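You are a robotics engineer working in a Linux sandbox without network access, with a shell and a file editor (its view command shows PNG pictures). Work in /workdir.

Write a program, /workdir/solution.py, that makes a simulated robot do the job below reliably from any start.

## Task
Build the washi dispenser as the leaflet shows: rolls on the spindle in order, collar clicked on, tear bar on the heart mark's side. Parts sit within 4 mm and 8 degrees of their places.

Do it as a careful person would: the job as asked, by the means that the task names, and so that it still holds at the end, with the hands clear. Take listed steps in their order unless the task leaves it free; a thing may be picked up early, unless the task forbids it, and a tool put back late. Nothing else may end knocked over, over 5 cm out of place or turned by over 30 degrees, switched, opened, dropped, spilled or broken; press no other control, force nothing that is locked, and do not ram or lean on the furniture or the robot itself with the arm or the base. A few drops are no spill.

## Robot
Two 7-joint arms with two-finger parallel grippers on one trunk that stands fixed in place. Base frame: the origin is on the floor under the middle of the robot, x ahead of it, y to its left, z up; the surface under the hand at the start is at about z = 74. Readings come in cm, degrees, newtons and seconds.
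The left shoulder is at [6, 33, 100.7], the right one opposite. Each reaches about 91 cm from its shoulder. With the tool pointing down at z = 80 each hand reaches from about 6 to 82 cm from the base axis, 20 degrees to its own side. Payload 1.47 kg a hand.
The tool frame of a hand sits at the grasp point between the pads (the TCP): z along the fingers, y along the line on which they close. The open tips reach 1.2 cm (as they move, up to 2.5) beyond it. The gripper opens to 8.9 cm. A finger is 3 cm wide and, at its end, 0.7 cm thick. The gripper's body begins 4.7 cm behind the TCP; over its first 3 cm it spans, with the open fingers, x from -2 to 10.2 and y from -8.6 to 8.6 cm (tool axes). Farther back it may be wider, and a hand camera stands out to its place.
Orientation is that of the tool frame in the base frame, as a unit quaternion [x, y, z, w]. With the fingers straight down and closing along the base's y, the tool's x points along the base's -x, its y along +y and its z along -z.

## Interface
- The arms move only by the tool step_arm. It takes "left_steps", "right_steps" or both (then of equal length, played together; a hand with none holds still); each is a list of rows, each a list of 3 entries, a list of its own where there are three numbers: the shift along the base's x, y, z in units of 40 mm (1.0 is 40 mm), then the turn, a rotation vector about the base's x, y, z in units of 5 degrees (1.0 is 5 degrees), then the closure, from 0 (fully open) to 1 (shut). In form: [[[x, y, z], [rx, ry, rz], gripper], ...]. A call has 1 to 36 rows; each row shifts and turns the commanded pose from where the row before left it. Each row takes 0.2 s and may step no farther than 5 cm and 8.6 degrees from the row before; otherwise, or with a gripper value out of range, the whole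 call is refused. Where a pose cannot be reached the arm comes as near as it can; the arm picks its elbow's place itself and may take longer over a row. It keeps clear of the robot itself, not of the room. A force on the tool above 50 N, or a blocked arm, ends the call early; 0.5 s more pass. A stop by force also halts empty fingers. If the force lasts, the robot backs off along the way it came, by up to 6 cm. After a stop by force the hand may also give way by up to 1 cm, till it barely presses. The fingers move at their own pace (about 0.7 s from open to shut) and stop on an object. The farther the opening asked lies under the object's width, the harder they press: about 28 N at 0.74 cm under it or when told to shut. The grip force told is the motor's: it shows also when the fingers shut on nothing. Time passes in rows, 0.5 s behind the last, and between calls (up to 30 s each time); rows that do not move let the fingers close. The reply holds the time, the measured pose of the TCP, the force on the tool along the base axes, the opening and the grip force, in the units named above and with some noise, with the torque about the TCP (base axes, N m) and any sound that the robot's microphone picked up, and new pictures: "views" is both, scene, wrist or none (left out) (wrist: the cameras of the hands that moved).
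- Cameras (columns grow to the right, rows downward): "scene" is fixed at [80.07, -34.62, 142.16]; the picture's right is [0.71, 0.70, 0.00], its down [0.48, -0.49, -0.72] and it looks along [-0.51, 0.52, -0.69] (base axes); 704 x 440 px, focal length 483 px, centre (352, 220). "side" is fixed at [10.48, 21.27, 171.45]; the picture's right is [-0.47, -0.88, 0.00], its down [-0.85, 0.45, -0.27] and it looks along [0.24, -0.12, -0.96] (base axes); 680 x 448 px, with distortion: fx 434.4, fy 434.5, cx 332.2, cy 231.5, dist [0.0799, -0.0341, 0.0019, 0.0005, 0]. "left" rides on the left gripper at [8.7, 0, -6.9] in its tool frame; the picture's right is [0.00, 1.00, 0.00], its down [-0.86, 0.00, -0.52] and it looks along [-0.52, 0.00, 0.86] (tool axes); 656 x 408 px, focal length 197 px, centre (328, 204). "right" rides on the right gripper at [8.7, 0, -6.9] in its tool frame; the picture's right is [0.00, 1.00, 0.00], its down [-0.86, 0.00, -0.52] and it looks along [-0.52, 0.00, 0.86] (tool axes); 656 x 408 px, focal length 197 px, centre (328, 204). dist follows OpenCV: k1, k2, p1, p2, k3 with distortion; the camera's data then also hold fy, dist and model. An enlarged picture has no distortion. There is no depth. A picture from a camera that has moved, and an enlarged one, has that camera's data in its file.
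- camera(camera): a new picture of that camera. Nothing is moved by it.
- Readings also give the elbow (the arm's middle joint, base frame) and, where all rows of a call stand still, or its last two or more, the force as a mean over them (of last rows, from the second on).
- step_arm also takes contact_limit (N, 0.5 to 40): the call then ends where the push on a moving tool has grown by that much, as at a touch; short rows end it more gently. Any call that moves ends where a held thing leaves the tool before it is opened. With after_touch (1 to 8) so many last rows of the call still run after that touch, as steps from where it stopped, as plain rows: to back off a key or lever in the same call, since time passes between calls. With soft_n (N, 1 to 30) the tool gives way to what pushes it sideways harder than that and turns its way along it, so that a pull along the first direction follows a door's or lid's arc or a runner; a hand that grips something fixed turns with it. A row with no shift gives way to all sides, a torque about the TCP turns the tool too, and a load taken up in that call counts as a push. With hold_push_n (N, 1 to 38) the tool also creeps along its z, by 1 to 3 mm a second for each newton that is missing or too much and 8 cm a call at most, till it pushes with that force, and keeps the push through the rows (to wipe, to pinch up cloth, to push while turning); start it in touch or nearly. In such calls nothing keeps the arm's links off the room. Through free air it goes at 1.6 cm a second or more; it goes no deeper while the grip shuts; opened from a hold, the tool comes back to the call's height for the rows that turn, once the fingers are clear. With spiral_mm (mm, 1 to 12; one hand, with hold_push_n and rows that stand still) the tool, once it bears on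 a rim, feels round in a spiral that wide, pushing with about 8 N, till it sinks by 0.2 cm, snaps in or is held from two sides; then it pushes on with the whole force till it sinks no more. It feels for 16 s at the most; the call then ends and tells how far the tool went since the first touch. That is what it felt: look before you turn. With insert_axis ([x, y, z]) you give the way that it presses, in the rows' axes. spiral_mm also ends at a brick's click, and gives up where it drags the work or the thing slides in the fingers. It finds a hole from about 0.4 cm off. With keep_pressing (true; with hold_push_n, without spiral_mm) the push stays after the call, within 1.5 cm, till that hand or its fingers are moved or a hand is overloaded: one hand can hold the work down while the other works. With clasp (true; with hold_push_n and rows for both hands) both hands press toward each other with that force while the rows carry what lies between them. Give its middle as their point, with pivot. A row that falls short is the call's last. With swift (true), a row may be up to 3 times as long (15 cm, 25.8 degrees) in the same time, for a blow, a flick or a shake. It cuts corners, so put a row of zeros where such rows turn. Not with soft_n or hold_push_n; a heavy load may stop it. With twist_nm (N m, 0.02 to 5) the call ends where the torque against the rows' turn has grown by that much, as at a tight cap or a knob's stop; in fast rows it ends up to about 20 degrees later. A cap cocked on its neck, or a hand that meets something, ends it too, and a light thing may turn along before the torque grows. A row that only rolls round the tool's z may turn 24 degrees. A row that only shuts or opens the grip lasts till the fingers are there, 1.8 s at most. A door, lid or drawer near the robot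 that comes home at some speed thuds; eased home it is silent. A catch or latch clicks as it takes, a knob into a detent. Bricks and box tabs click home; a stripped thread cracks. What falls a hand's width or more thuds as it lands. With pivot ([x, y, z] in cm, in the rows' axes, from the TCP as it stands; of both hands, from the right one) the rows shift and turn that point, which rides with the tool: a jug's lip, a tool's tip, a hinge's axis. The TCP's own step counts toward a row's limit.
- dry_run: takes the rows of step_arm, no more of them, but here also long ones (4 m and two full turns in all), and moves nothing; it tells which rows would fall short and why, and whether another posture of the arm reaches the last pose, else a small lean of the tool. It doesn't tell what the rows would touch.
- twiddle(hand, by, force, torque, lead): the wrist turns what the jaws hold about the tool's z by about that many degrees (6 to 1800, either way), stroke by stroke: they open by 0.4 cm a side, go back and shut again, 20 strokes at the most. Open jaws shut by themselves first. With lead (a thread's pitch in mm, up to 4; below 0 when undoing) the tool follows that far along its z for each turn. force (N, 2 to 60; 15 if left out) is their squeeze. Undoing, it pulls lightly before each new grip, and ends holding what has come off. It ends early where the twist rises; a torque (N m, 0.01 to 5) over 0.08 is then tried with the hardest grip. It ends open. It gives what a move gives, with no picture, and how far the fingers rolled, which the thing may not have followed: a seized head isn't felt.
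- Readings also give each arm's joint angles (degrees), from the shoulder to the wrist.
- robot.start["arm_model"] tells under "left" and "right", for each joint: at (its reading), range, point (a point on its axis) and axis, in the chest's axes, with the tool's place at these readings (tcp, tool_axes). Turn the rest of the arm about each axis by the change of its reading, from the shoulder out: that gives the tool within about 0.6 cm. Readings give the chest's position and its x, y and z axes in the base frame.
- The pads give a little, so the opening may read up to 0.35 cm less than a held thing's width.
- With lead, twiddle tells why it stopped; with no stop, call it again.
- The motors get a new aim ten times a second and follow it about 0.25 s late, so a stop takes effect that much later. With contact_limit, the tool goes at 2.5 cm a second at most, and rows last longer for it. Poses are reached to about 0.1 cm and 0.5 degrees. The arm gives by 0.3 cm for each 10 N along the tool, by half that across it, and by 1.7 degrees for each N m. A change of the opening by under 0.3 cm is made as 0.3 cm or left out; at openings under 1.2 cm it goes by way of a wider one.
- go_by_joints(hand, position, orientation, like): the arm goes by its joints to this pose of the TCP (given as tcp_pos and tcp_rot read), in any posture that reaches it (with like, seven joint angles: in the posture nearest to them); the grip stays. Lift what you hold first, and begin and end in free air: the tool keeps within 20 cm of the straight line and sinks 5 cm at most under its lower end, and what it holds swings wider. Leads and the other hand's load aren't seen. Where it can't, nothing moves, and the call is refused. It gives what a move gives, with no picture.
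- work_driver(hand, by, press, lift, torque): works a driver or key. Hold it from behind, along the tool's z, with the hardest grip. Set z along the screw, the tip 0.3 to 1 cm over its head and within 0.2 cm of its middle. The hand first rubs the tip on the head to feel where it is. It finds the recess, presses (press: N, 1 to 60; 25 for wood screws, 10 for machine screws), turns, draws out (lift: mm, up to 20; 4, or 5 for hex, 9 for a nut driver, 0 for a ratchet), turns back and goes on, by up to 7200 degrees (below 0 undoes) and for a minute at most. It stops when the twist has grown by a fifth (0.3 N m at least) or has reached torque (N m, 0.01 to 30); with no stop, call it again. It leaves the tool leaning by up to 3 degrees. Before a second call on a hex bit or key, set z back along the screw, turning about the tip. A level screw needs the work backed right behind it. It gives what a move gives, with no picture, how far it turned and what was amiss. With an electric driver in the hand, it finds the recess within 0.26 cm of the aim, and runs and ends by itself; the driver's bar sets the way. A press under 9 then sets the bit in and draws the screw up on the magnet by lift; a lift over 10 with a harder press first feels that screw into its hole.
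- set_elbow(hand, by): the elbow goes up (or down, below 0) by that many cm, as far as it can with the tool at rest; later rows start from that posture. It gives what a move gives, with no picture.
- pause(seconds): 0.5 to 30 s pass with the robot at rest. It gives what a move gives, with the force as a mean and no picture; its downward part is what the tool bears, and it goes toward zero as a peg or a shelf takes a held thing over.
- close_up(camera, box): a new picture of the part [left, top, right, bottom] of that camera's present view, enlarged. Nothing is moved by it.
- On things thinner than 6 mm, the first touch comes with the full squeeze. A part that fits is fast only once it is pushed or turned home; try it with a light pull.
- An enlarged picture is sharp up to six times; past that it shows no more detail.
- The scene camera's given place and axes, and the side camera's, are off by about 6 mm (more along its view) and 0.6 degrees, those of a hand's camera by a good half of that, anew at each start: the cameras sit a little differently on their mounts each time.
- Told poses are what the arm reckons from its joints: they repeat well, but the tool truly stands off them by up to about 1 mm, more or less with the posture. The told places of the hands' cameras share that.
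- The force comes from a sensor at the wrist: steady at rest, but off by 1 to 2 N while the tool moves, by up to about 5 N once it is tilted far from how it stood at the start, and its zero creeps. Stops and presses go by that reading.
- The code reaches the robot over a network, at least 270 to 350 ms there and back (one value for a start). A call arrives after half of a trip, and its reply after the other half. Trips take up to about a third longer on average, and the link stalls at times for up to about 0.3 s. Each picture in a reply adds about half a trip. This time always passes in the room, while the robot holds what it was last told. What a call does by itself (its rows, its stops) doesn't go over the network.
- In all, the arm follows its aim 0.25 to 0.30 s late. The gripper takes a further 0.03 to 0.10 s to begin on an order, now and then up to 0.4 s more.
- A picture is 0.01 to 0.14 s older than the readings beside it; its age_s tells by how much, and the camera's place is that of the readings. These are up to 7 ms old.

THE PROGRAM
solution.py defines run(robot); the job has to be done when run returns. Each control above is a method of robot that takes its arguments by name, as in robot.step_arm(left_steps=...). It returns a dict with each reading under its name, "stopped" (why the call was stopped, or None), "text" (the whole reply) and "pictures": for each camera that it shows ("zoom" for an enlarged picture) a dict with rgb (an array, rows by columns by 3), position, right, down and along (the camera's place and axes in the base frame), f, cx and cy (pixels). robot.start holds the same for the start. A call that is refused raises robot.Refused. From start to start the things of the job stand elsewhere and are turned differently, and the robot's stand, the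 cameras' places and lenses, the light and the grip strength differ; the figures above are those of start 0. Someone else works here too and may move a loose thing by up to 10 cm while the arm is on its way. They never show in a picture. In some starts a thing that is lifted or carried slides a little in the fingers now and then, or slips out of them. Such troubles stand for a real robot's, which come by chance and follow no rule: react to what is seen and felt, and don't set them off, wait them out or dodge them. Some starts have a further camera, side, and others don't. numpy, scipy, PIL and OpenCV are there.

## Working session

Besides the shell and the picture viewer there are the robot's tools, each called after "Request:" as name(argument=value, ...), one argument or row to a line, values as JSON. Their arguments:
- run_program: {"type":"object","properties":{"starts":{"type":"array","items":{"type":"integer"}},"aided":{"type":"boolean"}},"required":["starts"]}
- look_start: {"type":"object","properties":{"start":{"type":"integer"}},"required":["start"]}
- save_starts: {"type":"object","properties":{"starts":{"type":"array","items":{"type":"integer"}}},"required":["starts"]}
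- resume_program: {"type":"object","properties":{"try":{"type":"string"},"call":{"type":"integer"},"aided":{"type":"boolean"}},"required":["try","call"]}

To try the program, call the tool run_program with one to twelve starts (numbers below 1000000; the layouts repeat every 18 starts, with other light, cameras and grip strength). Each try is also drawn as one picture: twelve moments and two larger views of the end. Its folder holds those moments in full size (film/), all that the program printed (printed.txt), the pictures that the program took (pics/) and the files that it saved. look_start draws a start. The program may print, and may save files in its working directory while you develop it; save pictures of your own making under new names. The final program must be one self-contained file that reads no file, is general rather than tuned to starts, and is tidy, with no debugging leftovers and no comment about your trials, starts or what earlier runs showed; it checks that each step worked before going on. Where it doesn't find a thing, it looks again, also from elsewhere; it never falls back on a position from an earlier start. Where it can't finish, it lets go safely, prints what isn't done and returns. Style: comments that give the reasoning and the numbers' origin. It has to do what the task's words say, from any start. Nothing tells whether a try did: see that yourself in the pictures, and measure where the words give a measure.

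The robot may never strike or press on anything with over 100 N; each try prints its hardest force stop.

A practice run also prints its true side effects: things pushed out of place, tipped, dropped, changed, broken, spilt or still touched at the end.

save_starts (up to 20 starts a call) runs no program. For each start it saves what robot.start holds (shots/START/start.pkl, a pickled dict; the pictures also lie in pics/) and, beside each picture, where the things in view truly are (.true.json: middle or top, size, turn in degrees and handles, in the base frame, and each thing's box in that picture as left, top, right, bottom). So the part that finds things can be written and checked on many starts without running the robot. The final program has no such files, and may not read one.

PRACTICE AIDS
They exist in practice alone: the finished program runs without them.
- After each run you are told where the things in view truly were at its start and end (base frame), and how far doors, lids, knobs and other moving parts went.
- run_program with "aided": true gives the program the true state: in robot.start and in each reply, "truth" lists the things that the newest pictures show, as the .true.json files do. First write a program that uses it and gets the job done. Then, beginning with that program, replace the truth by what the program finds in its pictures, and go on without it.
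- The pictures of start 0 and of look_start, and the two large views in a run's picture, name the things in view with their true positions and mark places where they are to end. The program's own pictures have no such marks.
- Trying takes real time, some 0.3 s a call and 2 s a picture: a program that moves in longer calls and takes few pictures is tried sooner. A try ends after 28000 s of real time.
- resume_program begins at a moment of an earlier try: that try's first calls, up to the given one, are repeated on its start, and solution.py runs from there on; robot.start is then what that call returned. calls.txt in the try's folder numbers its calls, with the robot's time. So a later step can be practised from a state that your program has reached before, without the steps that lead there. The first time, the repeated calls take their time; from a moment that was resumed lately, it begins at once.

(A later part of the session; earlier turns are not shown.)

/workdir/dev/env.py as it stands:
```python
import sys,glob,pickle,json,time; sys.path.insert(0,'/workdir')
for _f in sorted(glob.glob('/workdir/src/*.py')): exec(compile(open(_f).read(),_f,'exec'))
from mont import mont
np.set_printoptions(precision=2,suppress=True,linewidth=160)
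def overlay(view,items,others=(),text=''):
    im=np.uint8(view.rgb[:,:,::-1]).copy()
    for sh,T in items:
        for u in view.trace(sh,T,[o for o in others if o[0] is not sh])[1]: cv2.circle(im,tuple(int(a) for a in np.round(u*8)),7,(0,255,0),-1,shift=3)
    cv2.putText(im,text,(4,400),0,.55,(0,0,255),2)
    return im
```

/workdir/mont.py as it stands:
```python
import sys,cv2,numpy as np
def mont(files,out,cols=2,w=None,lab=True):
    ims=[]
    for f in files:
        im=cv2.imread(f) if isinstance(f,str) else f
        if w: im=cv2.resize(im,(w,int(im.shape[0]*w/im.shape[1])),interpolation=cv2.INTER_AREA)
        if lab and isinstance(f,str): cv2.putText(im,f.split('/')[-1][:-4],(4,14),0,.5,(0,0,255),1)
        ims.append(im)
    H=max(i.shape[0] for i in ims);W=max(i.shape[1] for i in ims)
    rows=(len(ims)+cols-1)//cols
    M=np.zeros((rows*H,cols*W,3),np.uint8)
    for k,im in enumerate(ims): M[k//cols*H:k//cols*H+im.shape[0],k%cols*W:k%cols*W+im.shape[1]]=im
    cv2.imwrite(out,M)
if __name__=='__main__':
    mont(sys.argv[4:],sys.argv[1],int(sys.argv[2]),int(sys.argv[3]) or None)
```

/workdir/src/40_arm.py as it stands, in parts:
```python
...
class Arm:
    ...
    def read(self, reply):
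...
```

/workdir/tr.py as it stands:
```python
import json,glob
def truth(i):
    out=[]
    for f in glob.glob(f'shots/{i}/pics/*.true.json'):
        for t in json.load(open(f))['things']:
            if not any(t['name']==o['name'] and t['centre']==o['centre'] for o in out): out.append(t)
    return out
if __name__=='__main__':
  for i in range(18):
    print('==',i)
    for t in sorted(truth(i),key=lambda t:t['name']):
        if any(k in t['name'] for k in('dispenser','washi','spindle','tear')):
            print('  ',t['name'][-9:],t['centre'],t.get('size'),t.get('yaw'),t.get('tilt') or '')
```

```bash
cd /workdir; cat solution.py | tail -60; cat dev/t1.py; ls shots/0 shots/0/pics; cat shots/0/pics/*scene.true.json | head -c 3000; nproc; free -g
```

```text
            if s.last['stopped']: break
        p1,R1=s.pose(h)
        print(h,'err',np.round(p1-p,2),round(Rot.from_matrix(R1@R.T).magnitude()*57.3,2),s.last['stopped'],s.last[h+'_joint angles'],s.last[h+'_ft_force'],s.last[h+'_gripper_width'],s.last['time'])
    def zoom(s,h,P,half):
        p,R=s.pose(h); c=p+R@[8.7,0,-6.9]; d=R.T@(np.array(P)-c)
        z=d@[-.517,0,.856]; f=s.r.start['pictures'][h]['f']
        u=328+f*d[1]/z; v=204+f*(d@[-.856,0,-.517])/z; k=f*half/z
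        b=[max(0,u-k*1.6),max(0,v-k),min(656,u+k*1.6),min(408,v+k)]
        return s.r.close_up(camera=h,box=[int(x) for x in b])
class Kin:
    def __init__(s,m,chest):
        s.q0=np.radians(m['at']); s.lo,s.hi=np.radians(np.array(m['range'])).T
        s.pt=np.array(m['point'])+chest; a=np.array(m['axis']); s.ax=a/np.linalg.norm(a,axis=1)[:,None]
        s.p=np.array(m['tcp'])+chest; s.R=Rot.from_matrix(np.array(m['tool_axes']).T).as_matrix()
    def fk(s,q):
        R=np.eye(3);t=np.zeros(3);P=[];A=[]
        Rs=Rot.from_rotvec(s.ax*(q-s.q0)[:,None]).as_matrix()
        for i in range(7):
            P.append(R@s.pt[i]+t);A.append(R@s.ax[i])
            t=t+R@(s.pt[i]-Rs[i]@s.pt[i]);R=R@Rs[i]
        return R@s.p+t,R@s.R,np.array(P),np.array(A)
    def ik(s,p,R,q):
        q=q.copy()
        for it in range(60):
            p1,R1,P,A=s.fk(q)
            e=np.r_[p-p1,20*Rot.from_matrix(R@R1.T).as_rotvec()]
            J=np.vstack([np.cross(A,p1-P).T,20*A.T])
            Ji=J.T@np.linalg.inv(J@J.T+1*np.eye(6))
            n=np.zeros(7);n[2]=-q[2]*.5
            d=Ji@e+(np.eye(7)-Ji@J)@n
            q+=d*min(1,.4/np.abs(d).max())
            q[6]=(q[6]+np.pi)%(2*np.pi)-np.pi
            if np.abs(d).max()<1e-3:break
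        return q,np.linalg.norm(e)
def jgo(b,h,p,R):
    k=Kin(b.r.start['arm_model'][h],b.r.start['chest position'])
    q,e=k.ik(np.array(p,float),R,np.radians([30,0,0,100,0,80,0.]))
    t=b.last['time']
    try: b.last=b.r.go_by_joints(hand=h,position=[float(x) for x in p],orientation=list(Rot.from_matrix(R).as_quat()),like=list(np.degrees(q)))
    except b.r.Refused as x: print('REFUSED',x); return False
    p1,R1=b.pose(h)

    return True
def run(robot):
    b=B(robot); L=[]
    jgo(b,'left',[35,38,105],rz(180)@DOWN)
    jgo(b,'right',[42,-12,92],rz(180)@DOWN)
    def rec(tag,box=[246,60,410,162]):
        b.last=robot.step_arm(right_steps=[[[0,0,0],[0,0,0],0]])
        r=robot.close_up(camera='right',box=box); z=r['pictures']['zoom']; z['hand']='right'; z['tcp']=b.pose('right'); z['tag']=tag; z['keys']=list(r); L.append(z)
    for i in range(4): rec('still')
    for i in range(3):
        robot.step_arm(right_steps=[[[.05/4,0,0],[0,0,0],0]]); rec('+.05x')
    robot.step_arm(right_steps=[[[0,0,1],[0,0,1],0]]*3+[[[0,0,-1],[0,0,-1],0]]*3); rec('updown')
    rec('wide',[0,0,656,408]); rec('mid',[164,20,492,224])
    jgo(b,'right',[56,-20,92],ry(-15)@DOWN@rz(0)) 
    r=robot.camera(camera='right')
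    b.zoom('right',[65,-24,78.5],4.5)
    b.zoom('right',[65,-12,78.5],4.5)
    pickle.dump(L,open('noise.pkl','wb'))
exec(open('/workdir/dev/env.py').read())
D=pickle.load(open('/workdir/dev/geo.pkl','rb'))
M={}
for h in('left','right'):
    V=[View(z,np.eye(4)) for z in D['base'] if z['hand']==h]
    t=time.time()
    F=[Fit(BASE,pose([34.2,-8,77]),[.6,.6,.6,.7,.7,1.5]).settle([v]) for v in V]
    print([round(f.score,2) for f in F],time.time()-t)
    J=Fit(BASE,pose([34.2,-8,77]),[1,1,.1,.1,.1,3]); J.matches=sum((f.matches for f in F),[])
    M[h]=adjust([J],V,[.04]*3+[.05]*3,[.5]*3+[.5]*3); print(h,M[h][:3,3],rotvec(M[h]),J.pose[:3,3],rotvec(J.pose))
    for v in V: d=inv(v.told@M[h])@v.pose; print('  ',d[:3,3],rotvec(d))
out=[]
for n,sh,T,db in(('roll',ROLL,pose([44.9,-21.2,75.5]),[.5,.5,.5,8,8,.01]),('collar',COLLAR,pose([48.5,-6.3,75.6]),[.5,.5,.5,8,8,.01]),('block',STAND,pose([49.2,-13.5,76.8]),[.3,.3,.1,.3,.3,1]),
   ('spindle',SPINDLE,pose([36.5,-28.2,76.7],turn([0,0,26])@turn([0,-93,0])),[.5,.5,.5,4,4,4]),('rack',CHEEK,pose([39.2,-8,75])@RACK_SLOTS[0],[.3,.3,.1,3,3,2]),('bar',BAR,pose([39.2,-8,75])@BAR_REST,[.3,.3,.1,3,3,2])):
    for z in D[n]:
        v=View(z,M[z['hand']]); t=time.time(); f=Fit(sh,T,db).settle([v],[(BOARD,pose([39.2,-8,74.95]))])
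        print(n,f.pose[:3,3],f.pose[:3,2].round(3),round(f.score,2),f.count,round(time.time()-t,2),round(v.faint,1))
shots/0:
pics
start.pkl

shots/0/pics:
000_left.json
000_left.png
000_left.true.json
000_right.json
000_right.png
000_right.true.json
000_scene.json
000_scene.png
000_scene.true.json
000_side.json
000_side.png
000_side.true.json
{"time_s": 0.0, "things": [{"name": "dispenser cheek", "centre": [30.2, 31.4, 78.7], "size": [8.6, 0.6, 6.7], "yaw": -90.0, "tilt": 0, "foot_top_z": [75.3, 82.0], "box": [386, 157, 416, 188]}, {"name": "dispenser cheek", "centre": [36.2, 31.4, 78.7], "size": [8.6, 0.6, 6.7], "yaw": -90.0, "tilt": 0, "foot_top_z": [75.3, 82.0], "box": [408, 169, 438, 201]}, {"name": "tear bar", "centre": [45.7, 31.0, 76.5], "size": [12.8, 0.3, 2.2], "yaw": -90.0, "tilt": 0, "foot_top_z": [75.4, 77.6], "box": [438, 195, 478, 234]}, {"name": "roll spindle", "centre": [47.1, 18.9, 76.7], "size": [3.8, 3.8, 13.0], "yaw": -54.0, "tilt": 93, "foot_top_z": [74.5, 78.9], "box": [391, 239, 462, 261]}, {"name": "washi roll", "centre": [27.4, -0.7, 75.8], "size": [4.2, 4.2, 1.5], "yaw": 68.0, "tilt": 0, "foot_top_z": [75.0, 76.5], "box": [265, 242, 289, 264]}, {"name": "washi roll", "centre": [41.9, -12.3, 75.8], "size": [4.2, 4.2, 1.5], "yaw": 45.0, "tilt": 0, "foot_top_z": [75.0, 76.5], "box": [264, 325, 292, 353]}, {"name": "washi roll", "centre": [54.1, 17.2, 75.8], "size": [4.2, 4.2, 1.5], "yaw": -68.0, "tilt": 0, "foot_top_z": [75.0, 76.5], "box": [439, 266, 464, 290]}, {"name": "washi roll", "centre": [51.7, -11.3, 75.8], "size": [4.2, 4.2, 1.5], "yaw": 38.0, "tilt": 0, "foot_top_z": [75.0, 76.5], "box": [311, 359, 340, 390]}, {"name": "washi roll", "centre": [29.5, -14.0, 75.8], "size": [4.2, 4.2, 1.5], "yaw": 162.0, "tilt": 0, "foot_top_z": [75.0, 76.5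], "box": [210, 288, 237, 313]}, {"name": "spindle collar", "centre": [53.6, 0.7, 75.6], "size": [3.8, 3.8, 1.2], "yaw": 45.0, "tilt": 0, "foot_top_z": [75.0, 76.2], "box": [376, 322, 400, 345]}, {"name": "yellow t-shirt", "centre": [61.4, 53.3, 77.7], "corners": [[51.6, 53.0, 74.8], [64.0, 44.0, 74.7], [68.8, 56.0, 81.0], [62.6, 62.1, 75.4]], "top_z": 84.4, "own_corners": [[62.8, 48.4, 74.5], [56.8, 50.2, 74.6], [52.7, 53.1, 74.5], [62.7, 56.8, 74.6]], "lies_open": 0.18, "neck": [56.8, 51.5, 79.1], "box": [537, 166, 635, 220]}, {"name": "t-shirt basket", "centre": [60.2, 53.0, 77.2], "size": [25.0, 19.0, 6.5], "yaw": 0.0, "tilt": 0, "foot_top_z": [74.0, 80.5], "box": [502, 141, 660, 235]}, {"name": "dispenser base", "centre": [34.2, 12.0, 76.0], "size": [14.4, 10.4, 2.0], "yaw": -90.0, "tilt": 0, "foot_top_z": [75.0, 77.0], "box": [305, 201, 396, 273]}, {"name": "dispenser kit board", "centre": [39.2, 12.0, 75.4], "size": [56.0, 30.0, 2.8], "yaw": -90.0, "tilt": 0, "foot_top_z": [74.0, 76.8], "box": [198, 157, 517, 412]}, {"name": "dispenser leaflet", "centre": [71.3, 11.1, 87.3], "size": [42.0, 19.3, 26.5], "yaw": -86.0, "tilt": 0, "foot_top_z": [74.0, 100.5], "box": [387, 184, 671, 440]}, {"name": "folded teal t-shirt", "centre": [58.2, -28.4, 77.0], "size": [18.0, 19.9, 2.0], "yaw": -89.0, "tilt": 0, "foot_top_z": [76.0, 78.1], "box": [214, 406, 303, 440]}]}2
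               total        used        free      shared  buff/cache   available
Mem:               3           0           3           0           0           3
Swap:              0           0           0
```

View /workdir/start0/pics/000_scene.png

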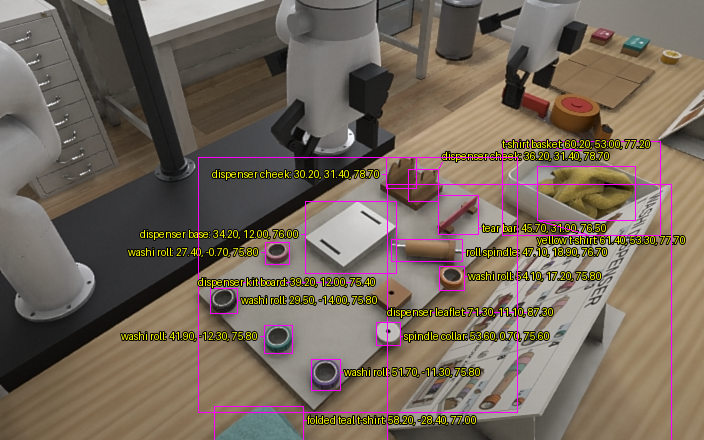

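View /workdir/start0/pics/000_right.png

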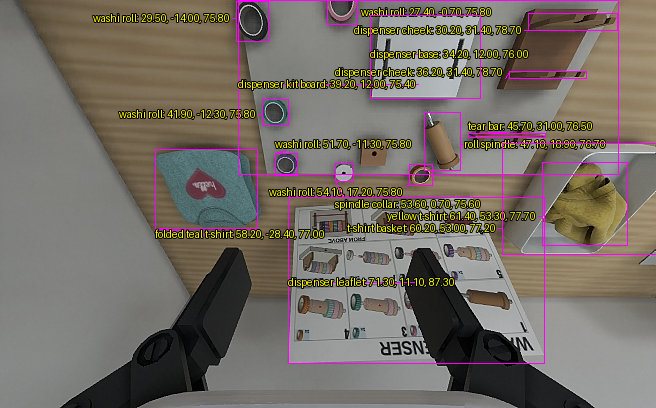

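```bash
cd /workdir; ls -la v | head -80; ls runs/*/pics | head -150
```

```text
total 11368
drwxr-xr-x 2 agent agent    4096 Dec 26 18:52 .
drwxr-xr-x 9 agent agent    4096 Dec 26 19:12 ..
-rw-r--r-- 1 agent agent  843870 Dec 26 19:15 a.png
-rw-r--r-- 1 agent agent 1861295 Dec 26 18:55 b.png
-rw-r--r-- 1 agent agent 2969092 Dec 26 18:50 m0.png
-rw-r--r-- 1 agent agent 3005734 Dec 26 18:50 m1.png
-rw-r--r-- 1 agent agent 2944735 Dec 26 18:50 m2.png
runs/002_start4/pics:
000_left.json
000_left.png
000_right.json
000_right.png
000_scene.json
000_scene.png
000_side.json
000_side.png
001_zoom.json
001_zoom.png
002_zoom.json
002_zoom.png
003_zoom.json
003_zoom.png
004_zoom.json
004_zoom.png
005_zoom.json
005_zoom.png
006_zoom.json
006_zoom.png
007_zoom.json
007_zoom.png
008_zoom.json
008_zoom.png
009_zoom.json
009_zoom.png

runs/003_start13/pics:
000_left.json
000_left.png
000_right.json
000_right.png
000_scene.json
000_scene.png
000_side.json
000_side.png
005_right.json
005_right.png
006_zoom.json
006_zoom.png
008_zoom.json
008_zoom.png
011_right.json
011_right.png
012_zoom.json
012_zoom.png
013_zoom.json
013_zoom.png
014_zoom.json
014_zoom.png
017_zoom.json
017_zoom.png
022_left.json
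022_left.png
023_zoom.json
023_zoom.png
027_zoom.json
027_zoom.png
029_zoom.json
029_zoom.png

runs/004_start13/pics:
000_left.json
000_left.png
000_right.json
000_right.png
000_scene.json
000_scene.png
000_side.json
000_side.png
032_left.json
032_left.png
033_zoom.json
033_zoom.png
035_zoom.json
035_zoom.png
037_zoom.json
037_zoom.png
039_zoom.json
039_zoom.png
042_zoom.json
042_zoom.png
043_right.json
043_right.png

runs/005_start13/pics:
000_left.json
000_left.png
000_right.json
000_right.png
000_scene.json
000_scene.png
000_side.json
000_side.png
005_zoom.json
005_zoom.png
007_zoom.json
007_zoom.png
010_zoom.json
010_zoom.png
013_zoom.json
013_zoom.png
015_zoom.json
015_zoom.png
018_zoom.json
018_zoom.png
019_zoom.json
019_zoom.png
020_zoom.json
020_zoom.png
022_zoom.json
022_zoom.png
023_zoom.json
023_zoom.png
025_zoom.json
025_zoom.png
027_zoom.json
027_zoom.png
029_zoom.json
029_zoom.png
030_zoom.json
030_zoom.png
033_zoom.json
033_zoom.png
035_zoom.json
035_zoom.png
039_zoom.json
039_zoom.png
042_zoom.json
042_zoom.png
044_zoom.json
044_zoom.png
047_zoom.json
047_zoom.png
050_zoom.json
050_zoom.png
052_zoom.json
052_zoom.png
053_zoom.json
053_zoom.png
056_zoom.json
056_zoom.png
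057_zoom.json
057_zoom.png
059_zoom.json
059_zoom.png
060_zoom.json
060_zoom.png
063_zoom.json
```

```bash
cd /workdir; python3 mont.py v/a.png 3 520 runs/002_start4/pics/00[1-9]_zoom.png; cat dev/lib0.py | head -70
```

```text
import numpy as np, pickle
from scipy.spatial.transform import Rotation as Rot
def rz(d): return Rot.from_euler('z',d,degrees=True).as_matrix()
def ry(d): return Rot.from_euler('y',d,degrees=True).as_matrix()
def rx(d): return Rot.from_euler('x',d,degrees=True).as_matrix()
DOWN=np.diag([-1.,1,-1])
class B:
    def __init__(s,robot):
        s.r=robot; s.last=robot.start; s.g={'left':0,'right':0}; s.log=[]
    def pose(s,h): return np.array(s.last[h+'_tcp_pos']),Rot.from_quat(s.last[h+'_tcp_rot']).as_matrix()
    def go(s,h,p,R=None,g=None,step=3.0,ang=7,still=1,**kw):
        p0,R0=s.pose(h); R=R0 if R is None else R
        if g is not None: s.g[h]=g
        d=np.array(p)-p0; w=Rot.from_matrix(R@R0.T).as_rotvec(degrees=True)
        n=int(max(1,np.ceil(np.linalg.norm(d)/step),np.ceil(np.linalg.norm(w)/ang)))
        rows=[[list(d/n/4),list(w/n/5),s.g[h]]]*n+[[[0,0,0],[0,0,0],s.g[h]]]*still
        while rows:
            s.last=s.r.step_arm(**{h+'_steps':rows[:36]},**kw); rows=rows[36:]
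            if s.last['stopped']: break
        p1,R1=s.pose(h)
        print(h,'err',np.round(p1-p,2),round(Rot.from_matrix(R1@R.T).magnitude()*57.3,2),s.last['stopped'],s.last[h+'_joint angles'],s.last[h+'_ft_force'],s.last[h+'_gripper_width'],s.last['time'])
    def zoom(s,h,P,half):
        p,R=s.pose(h); c=p+R@[8.7,0,-6.9]; d=R.T@(np.array(P)-c)
        z=d@[-.517,0,.856]; f=s.r.start['pictures'][h]['f']
        u=328+f*d[1]/z; v=204+f*(d@[-.856,0,-.517])/z; k=f*half/z
        b=[max(0,u-k*1.6),max(0,v-k),min(656,u+k*1.6),min(408,v+k)]
        return s.r.close_up(camera=h,box=[int(x) for x in b])
class Kin:
    def __init__(s,m,chest):
        s.q0=np.radians(m['at']); s.lo,s.hi=np.radians(np.array(m['range'])).T
        s.pt=np.array(m['point'])+chest; a=np.array(m['axis']); s.ax=a/np.linalg.norm(a,axis=1)[:,None]
        s.p=np.array(m['tcp'])+chest; s.R=Rot.from_matrix(np.array(m['tool_axes']).T).as_matrix()
    def fk(s,q):
        R=np.eye(3);t=np.zeros(3);P=[];A=[]
        Rs=Rot.from_rotvec(s.ax*(q-s.q0)[:,None]).as_matrix()
        for i in range(7):
            P.append(R@s.pt[i]+t);A.append(R@s.ax[i])
            t=t+R@(s.pt[i]-Rs[i]@s.pt[i]);R=R@Rs[i]
        return R@s.p+t,R@s.R,np.array(P),np.array(A)
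    def ik(s,p,R,q):
        q=q.copy()
        for it in range(60):
            p1,R1,P,A=s.fk(q)
            e=np.r_[p-p1,20*Rot.from_matrix(R@R1.T).as_rotvec()]
            J=np.vstack([np.cross(A,p1-P).T,20*A.T])
            Ji=J.T@np.linalg.inv(J@J.T+1*np.eye(6))
            n=np.zeros(7);n[2]=-q[2]*.5
            d=Ji@e+(np.eye(7)-Ji@J)@n
            q+=d*min(1,.4/np.abs(d).max())
            q[6]=(q[6]+np.pi)%(2*np.pi)-np.pi
            if np.abs(d).max()<1e-3:break
        return q,np.linalg.norm(e)
def jgo(b,h,p,R):
    k=Kin(b.r.start['arm_model'][h],b.r.start['chest position'])
    q,e=k.ik(np.array(p,float),R,np.radians([30,0,0,100,0,80,0.]))
    t=b.last['time']
    try: b.last=b.r.go_by_joints(hand=h,position=[float(x) for x in p],orientation=list(Rot.from_matrix(R).as_quat()),like=list(np.degrees(q)))
    except b.r.Refused as x: print('REFUSED',x); return False
    p1,R1=b.pose(h)
    print('jgo',h,np.round(np.degrees(q)),round(e,2),b.last[h+'_joint angles'],np.round(p1-p,2),round(Rot.from_matrix(R1@R.T).magnitude()*57.3,2),round(b.last['time']-t,1),'fk',np.round(k.fk(np.radians(b.last[h+'_joint angles']))[0]-p1,2))
    return True
```

View /workdir/v/a.png

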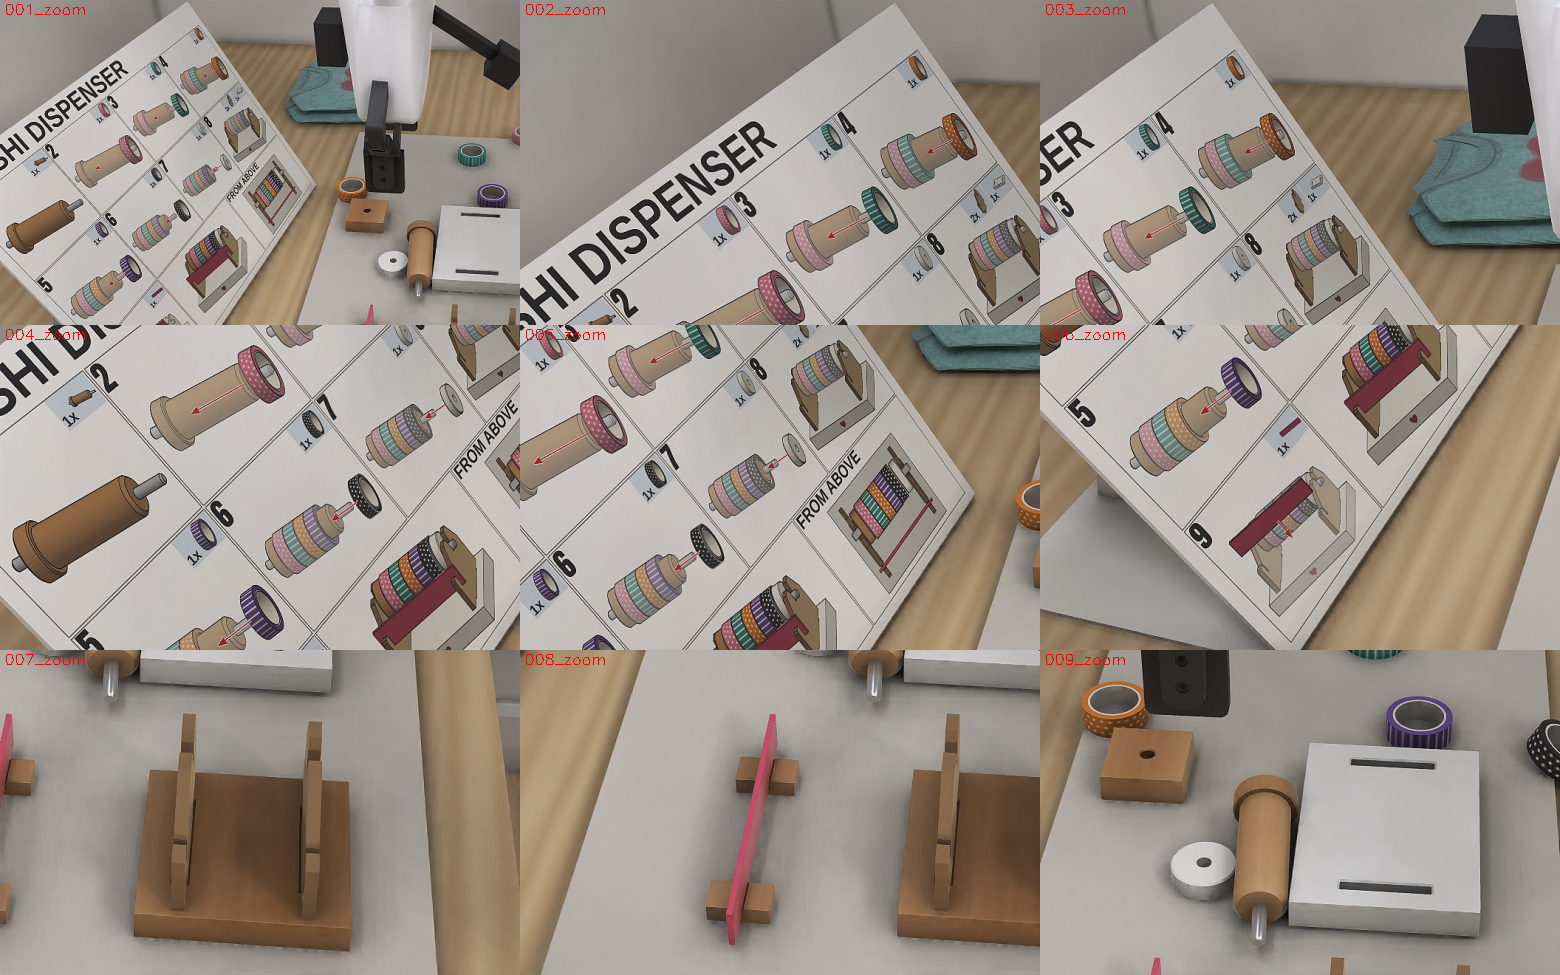

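```bash
cd /workdir; cat > dev/t3.py <<'E'
exec(open('/workdir/dev/env.py').read())
from tr import truth
for i in range(18):
    s=pickle.load(open(f'/workdir/shots/{i}/start.pkl','rb'))
    t={a['name']:a for a in truth(i)}
    print(i,s['left_tcp_pos'],s['right_tcp_pos'],s['chest position'],np.round(s['left_joint angles']),np.round(s['right_joint angles']),s['pictures']['left']['f'],t['dispenser kit board']['centre'],t['dispenser leaflet']['centre'],t['dispenser leaflet']['yaw'])
print(s['arm_model']['left']['range'],s['arm_model']['left']['point'])
print([k for k in s])
E
python3 dev/t3.py; python3 -c "
import scipy,numpy,cv2,sys;print(scipy.__version__,numpy.__version__,cv2.__version__,sys.version)"
```

```text
0 [49.75, 37.7, 102.99] [46.18, -2.66, 108.95] [0.0, -0.0, 100.68] [  85.  -40.  -69.  112.  -38.   86. -155.] [  24.    5.   13.   91.   -1.   84. -142.] 197.4 [39.2, 12.0, 75.4] [71.3, 11.1, 87.3] -86.0
1.16.1 2.3.5 4.12.0 3.13.15 (main, Aug  5 2026, 12:25:43) [GCC 15.3.0]Traceback (most recent call last):
  File "/workdir/dev/t3.py", line 6, in <module>
    print(i,s['left_tcp_pos'],s['right_tcp_pos'],s['chest position'],np.round(s['left_joint angles']),np.round(s['right_joint angles']),s['pictures']['left']['f'],t['dispenser kit board']['centre'],t['dispenser leaflet']['centre'],t['dispenser leaflet']['yaw'])
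                                                                                                                                                                                                      ~^^^^^^^^^^^^^^^^^^^^^
KeyError: 'dispenser leaflet'
```

```bash
cd /workdir; sed -i "s/t\['dispenser leaflet'\]\['centre'\],t\['dispenser leaflet'\]\['yaw'\]/[t.get('dispenser leaflet',{}).get(k) for k in('centre','yaw')]/" dev/t3.py; python3 dev/t3.py
```

```text
0 [49.75, 37.7, 102.99] [46.18, -2.66, 108.95] [0.0, -0.0, 100.68] [  85.  -40.  -69.  112.  -38.   86. -155.] [  24.    5.   13.   91.   -1.   84. -142.] 197.4 [39.2, 12.0, 75.4] [[71.3, 11.1, 87.3], -86.0]
1 [41.88, 19.7, 106.54] [43.51, -15.78, 105.79] [-0.01, 0.0, 100.7] [  38.  -20.  -15.  120.   -5.   79. -155.] [  86.  -23.  -51.  115.  -18.   80. -140.] 197.4 [54.2, 2.0, 75.4] [None, None]
2 [56.67, 32.69, 101.66] [43.08, -16.95, 107.31] [0.02, 0.0, 100.69] [ 111.  -47.  -82.   99.  -47.   90. -147.] [  84.  -25.  -49.  114.  -19.   83. -140.] 197.4 [49.2, -3.0, 75.4] [None, None]
3 [37.88, 10.02, 107.5] [39.31, -24.4, 106.74] [0.02, -0.01, 100.7] [  51.  -17.  -13.  116.   -4.   80. -141.] [  76.  -41.  -43.  124.  -26.   88. -139.] 197.4 [54.2, -3.0, 75.4] [None, None]
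4 [41.75, 19.91, 102.17] [35.42, -16.78, 109.26] [-0.01, 0.0, 100.71] [  38.  -20.  -16.  127.   -6.   72. -155.] [  63.  -31.  -25.  122.  -13.   87. -138.] 197.4 [39.2, 2.0, 75.4] [[71.1, 7.1, 87.3], -100.0]
5 [41.55, 20.21, 105.04] [35.8, -15.84, 109.44] [0.02, 0.01, 100.7] [  38.  -20.  -16.  123.   -5.   77. -155.] [  64.  -29.  -25.  120.  -12.   87. -138.] 197.4 [39.2, 2.0, 75.4] [[72.9, 2.7, 87.3], -93.0]
6 [43.7, 15.33, 105.81] [41.4, -20.66, 102.05] [0.01, -0.01, 100.68] [  40.  -13.  -13.  115.   -3.   77. -152.] [  79.  -33.  -48.  127.  -25.   78. -138.] 197.4 [44.2, -3.0, 75.4] [None, None]
7 [45.95, 5.36, 99.62] [41.34, -33.87, 105.8] [0.0, 0.0, 100.71] [  27.    2.    8.  110.   -0.   68. -145.] [-65. -40.  46. 124.  28.  87. 151.] 197.4 [39.2, -3.0, 75.4] [[73.4, -3.9, 87.3], -86.0]
8 [51.75, 35.57, 100.03] [45.66, -7.67, 103.45] [-0.01, -0.0, 100.71] [  89.  -33.  -77.  113.  -33.   77. -157.] [  28.   -2.    4.  108.    0.   74. -147.] 197.4 [39.2, 7.0, 75.4] [[73.4, 6.7, 87.3], -80.0]
9 [39.9, 23.43, 105.73] [38.84, -4.95, 106.6] [0.01, -0.0, 100.68] [  82.  -42.  -47.  124.  -30.   88. -135.] [  36.   -9.    4.  111.    1.   79. -140.] 197.4 [49.2, 7.0, 75.4] [None, None]
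10 [45.08, 10.35, 103.2] [41.1, -21.26, 103.92] [0.01, 0.01, 100.7] [  28.   -5.    2.  112.    0.   73. -150.] [  79.  -35.  -47.  125.  -25.   81. -138.] 197.4 [39.2, -3.0, 75.4] [[72.5, -4.9, 87.3], -102.0]
11 [36.84, 27.98, 108.65] [38.72, -5.68, 104.22] [-0.02, 0.01, 100.7] [  66.  -44.  -36.  125.  -25.   93. -143.] [  36.  -10.    4.  116.    1.   75. -141.] 197.4 [39.2, 12.0, 75.4] [[71.1, 12.1, 87.3], -83.0]
12 [38.61, 34.5, 108.83] [45.67, -7.35, 104.51] [0.01, 0.0, 100.7] [  75.  -55.  -45.  121.  -36.  101. -143.] [  28.   -1.    5.  106.    0.   76. -147.] 197.4 [39.2, 12.0, 75.4] [[68.9, 18.2, 87.3], -84.0]
13 [38.58, 6.7, 106.06] [45.67, -36.79, 102.91] [0.02, 0.0, 100.69] [  40.  -12.   -1.  114.   -0.   78. -141.] [-72. -30.  54. 122.  25.  78. 153.] 197.4 [39.2, -8.0, 75.4] [[72.4, -10.3, 87.3], -91.0]
14 [43.05, 48.72, 108.31] [46.19, -2.61, 108.42] [0.01, -0.0, 100.71] [-75. -21.  42. 113.  14.  84. 144.] [  27.    5.   11.   92.   -1.   83. -142.] 197.4 [39.2, 12.0, 75.4] [[71.6, 14.2, 87.3], -93.0]
15 [43.1, 16.8, 103.4] [43.78, -26.66, 102.36] [0.02, -0.01, 100.71] [  40.  -15.  -14.  121.   -4.   74. -153.] [  90.  -48.  -58.  123.  -39.   88. -135.] 197.4 [54.2, -3.0, 75.4] [None, None]
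16 [48.19, 23.06, 99.46] [42.69, -17.93, 104.55] [0.01, -0.01, 100.7] [  93.  -27.  -68.  120.  -27.   73. -145.] [  84.  -28.  -50.  120.  -21.   80. -139.] 197.4 [44.2, 2.0, 75.4] [[77.0, 7.7, 87.3], -98.0]
17 [38.2, 26.13, 110.27] [42.99, -17.22, 106.66] [0.0, -0.0, 100.71] [  73.  -42.  -39.  120.  -25.   94. -141.] [  82.  -25.  -48.  115.  -18.   82. -140.] 197.4 [49.2, 7.0, 75.4] [None, None]
[[-175.0, 175.0], [-116.0, 118.0], [-175.0, 175.0], [-3.0, 181.0], [-175.0, 175.0], [-95.0, 178.0], [-175.0, 175.0]] [[6.0, 33.0, 0.0], [6.0, 33.0, 0.0], [0.18, 51.65, 21.84], [4.25, 49.74, 24.55], [32.3, 30.95, 34.23], [32.3, 30.95, 34.23], [38.19, 26.12, 24.54]]
['stopped', 'text', 'time', 'left_tcp_pos', 'left_tcp_rot', 'left_ft_force', 'left_ft_torque', 'left_gripper_width', 'left_gripper_force', 'left_joint angles', 'left_elbow', 'right_tcp_pos', 'right_tcp_rot', 'right_ft_force', 'right_ft_torque', 'right_gripper_width', 'right_gripper_force', 'right_joint angles', 'right_elbow', 'chest position', 'chest axes', 'pictures', 'arm_model']
```

```bash
cd /workdir; python3 mont.py v/a.png 3 520 shots/{1,9,6}/pics/000_scene.png shots/{1,9,6}/pics/000_right.png
```

```text
(no output)
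```

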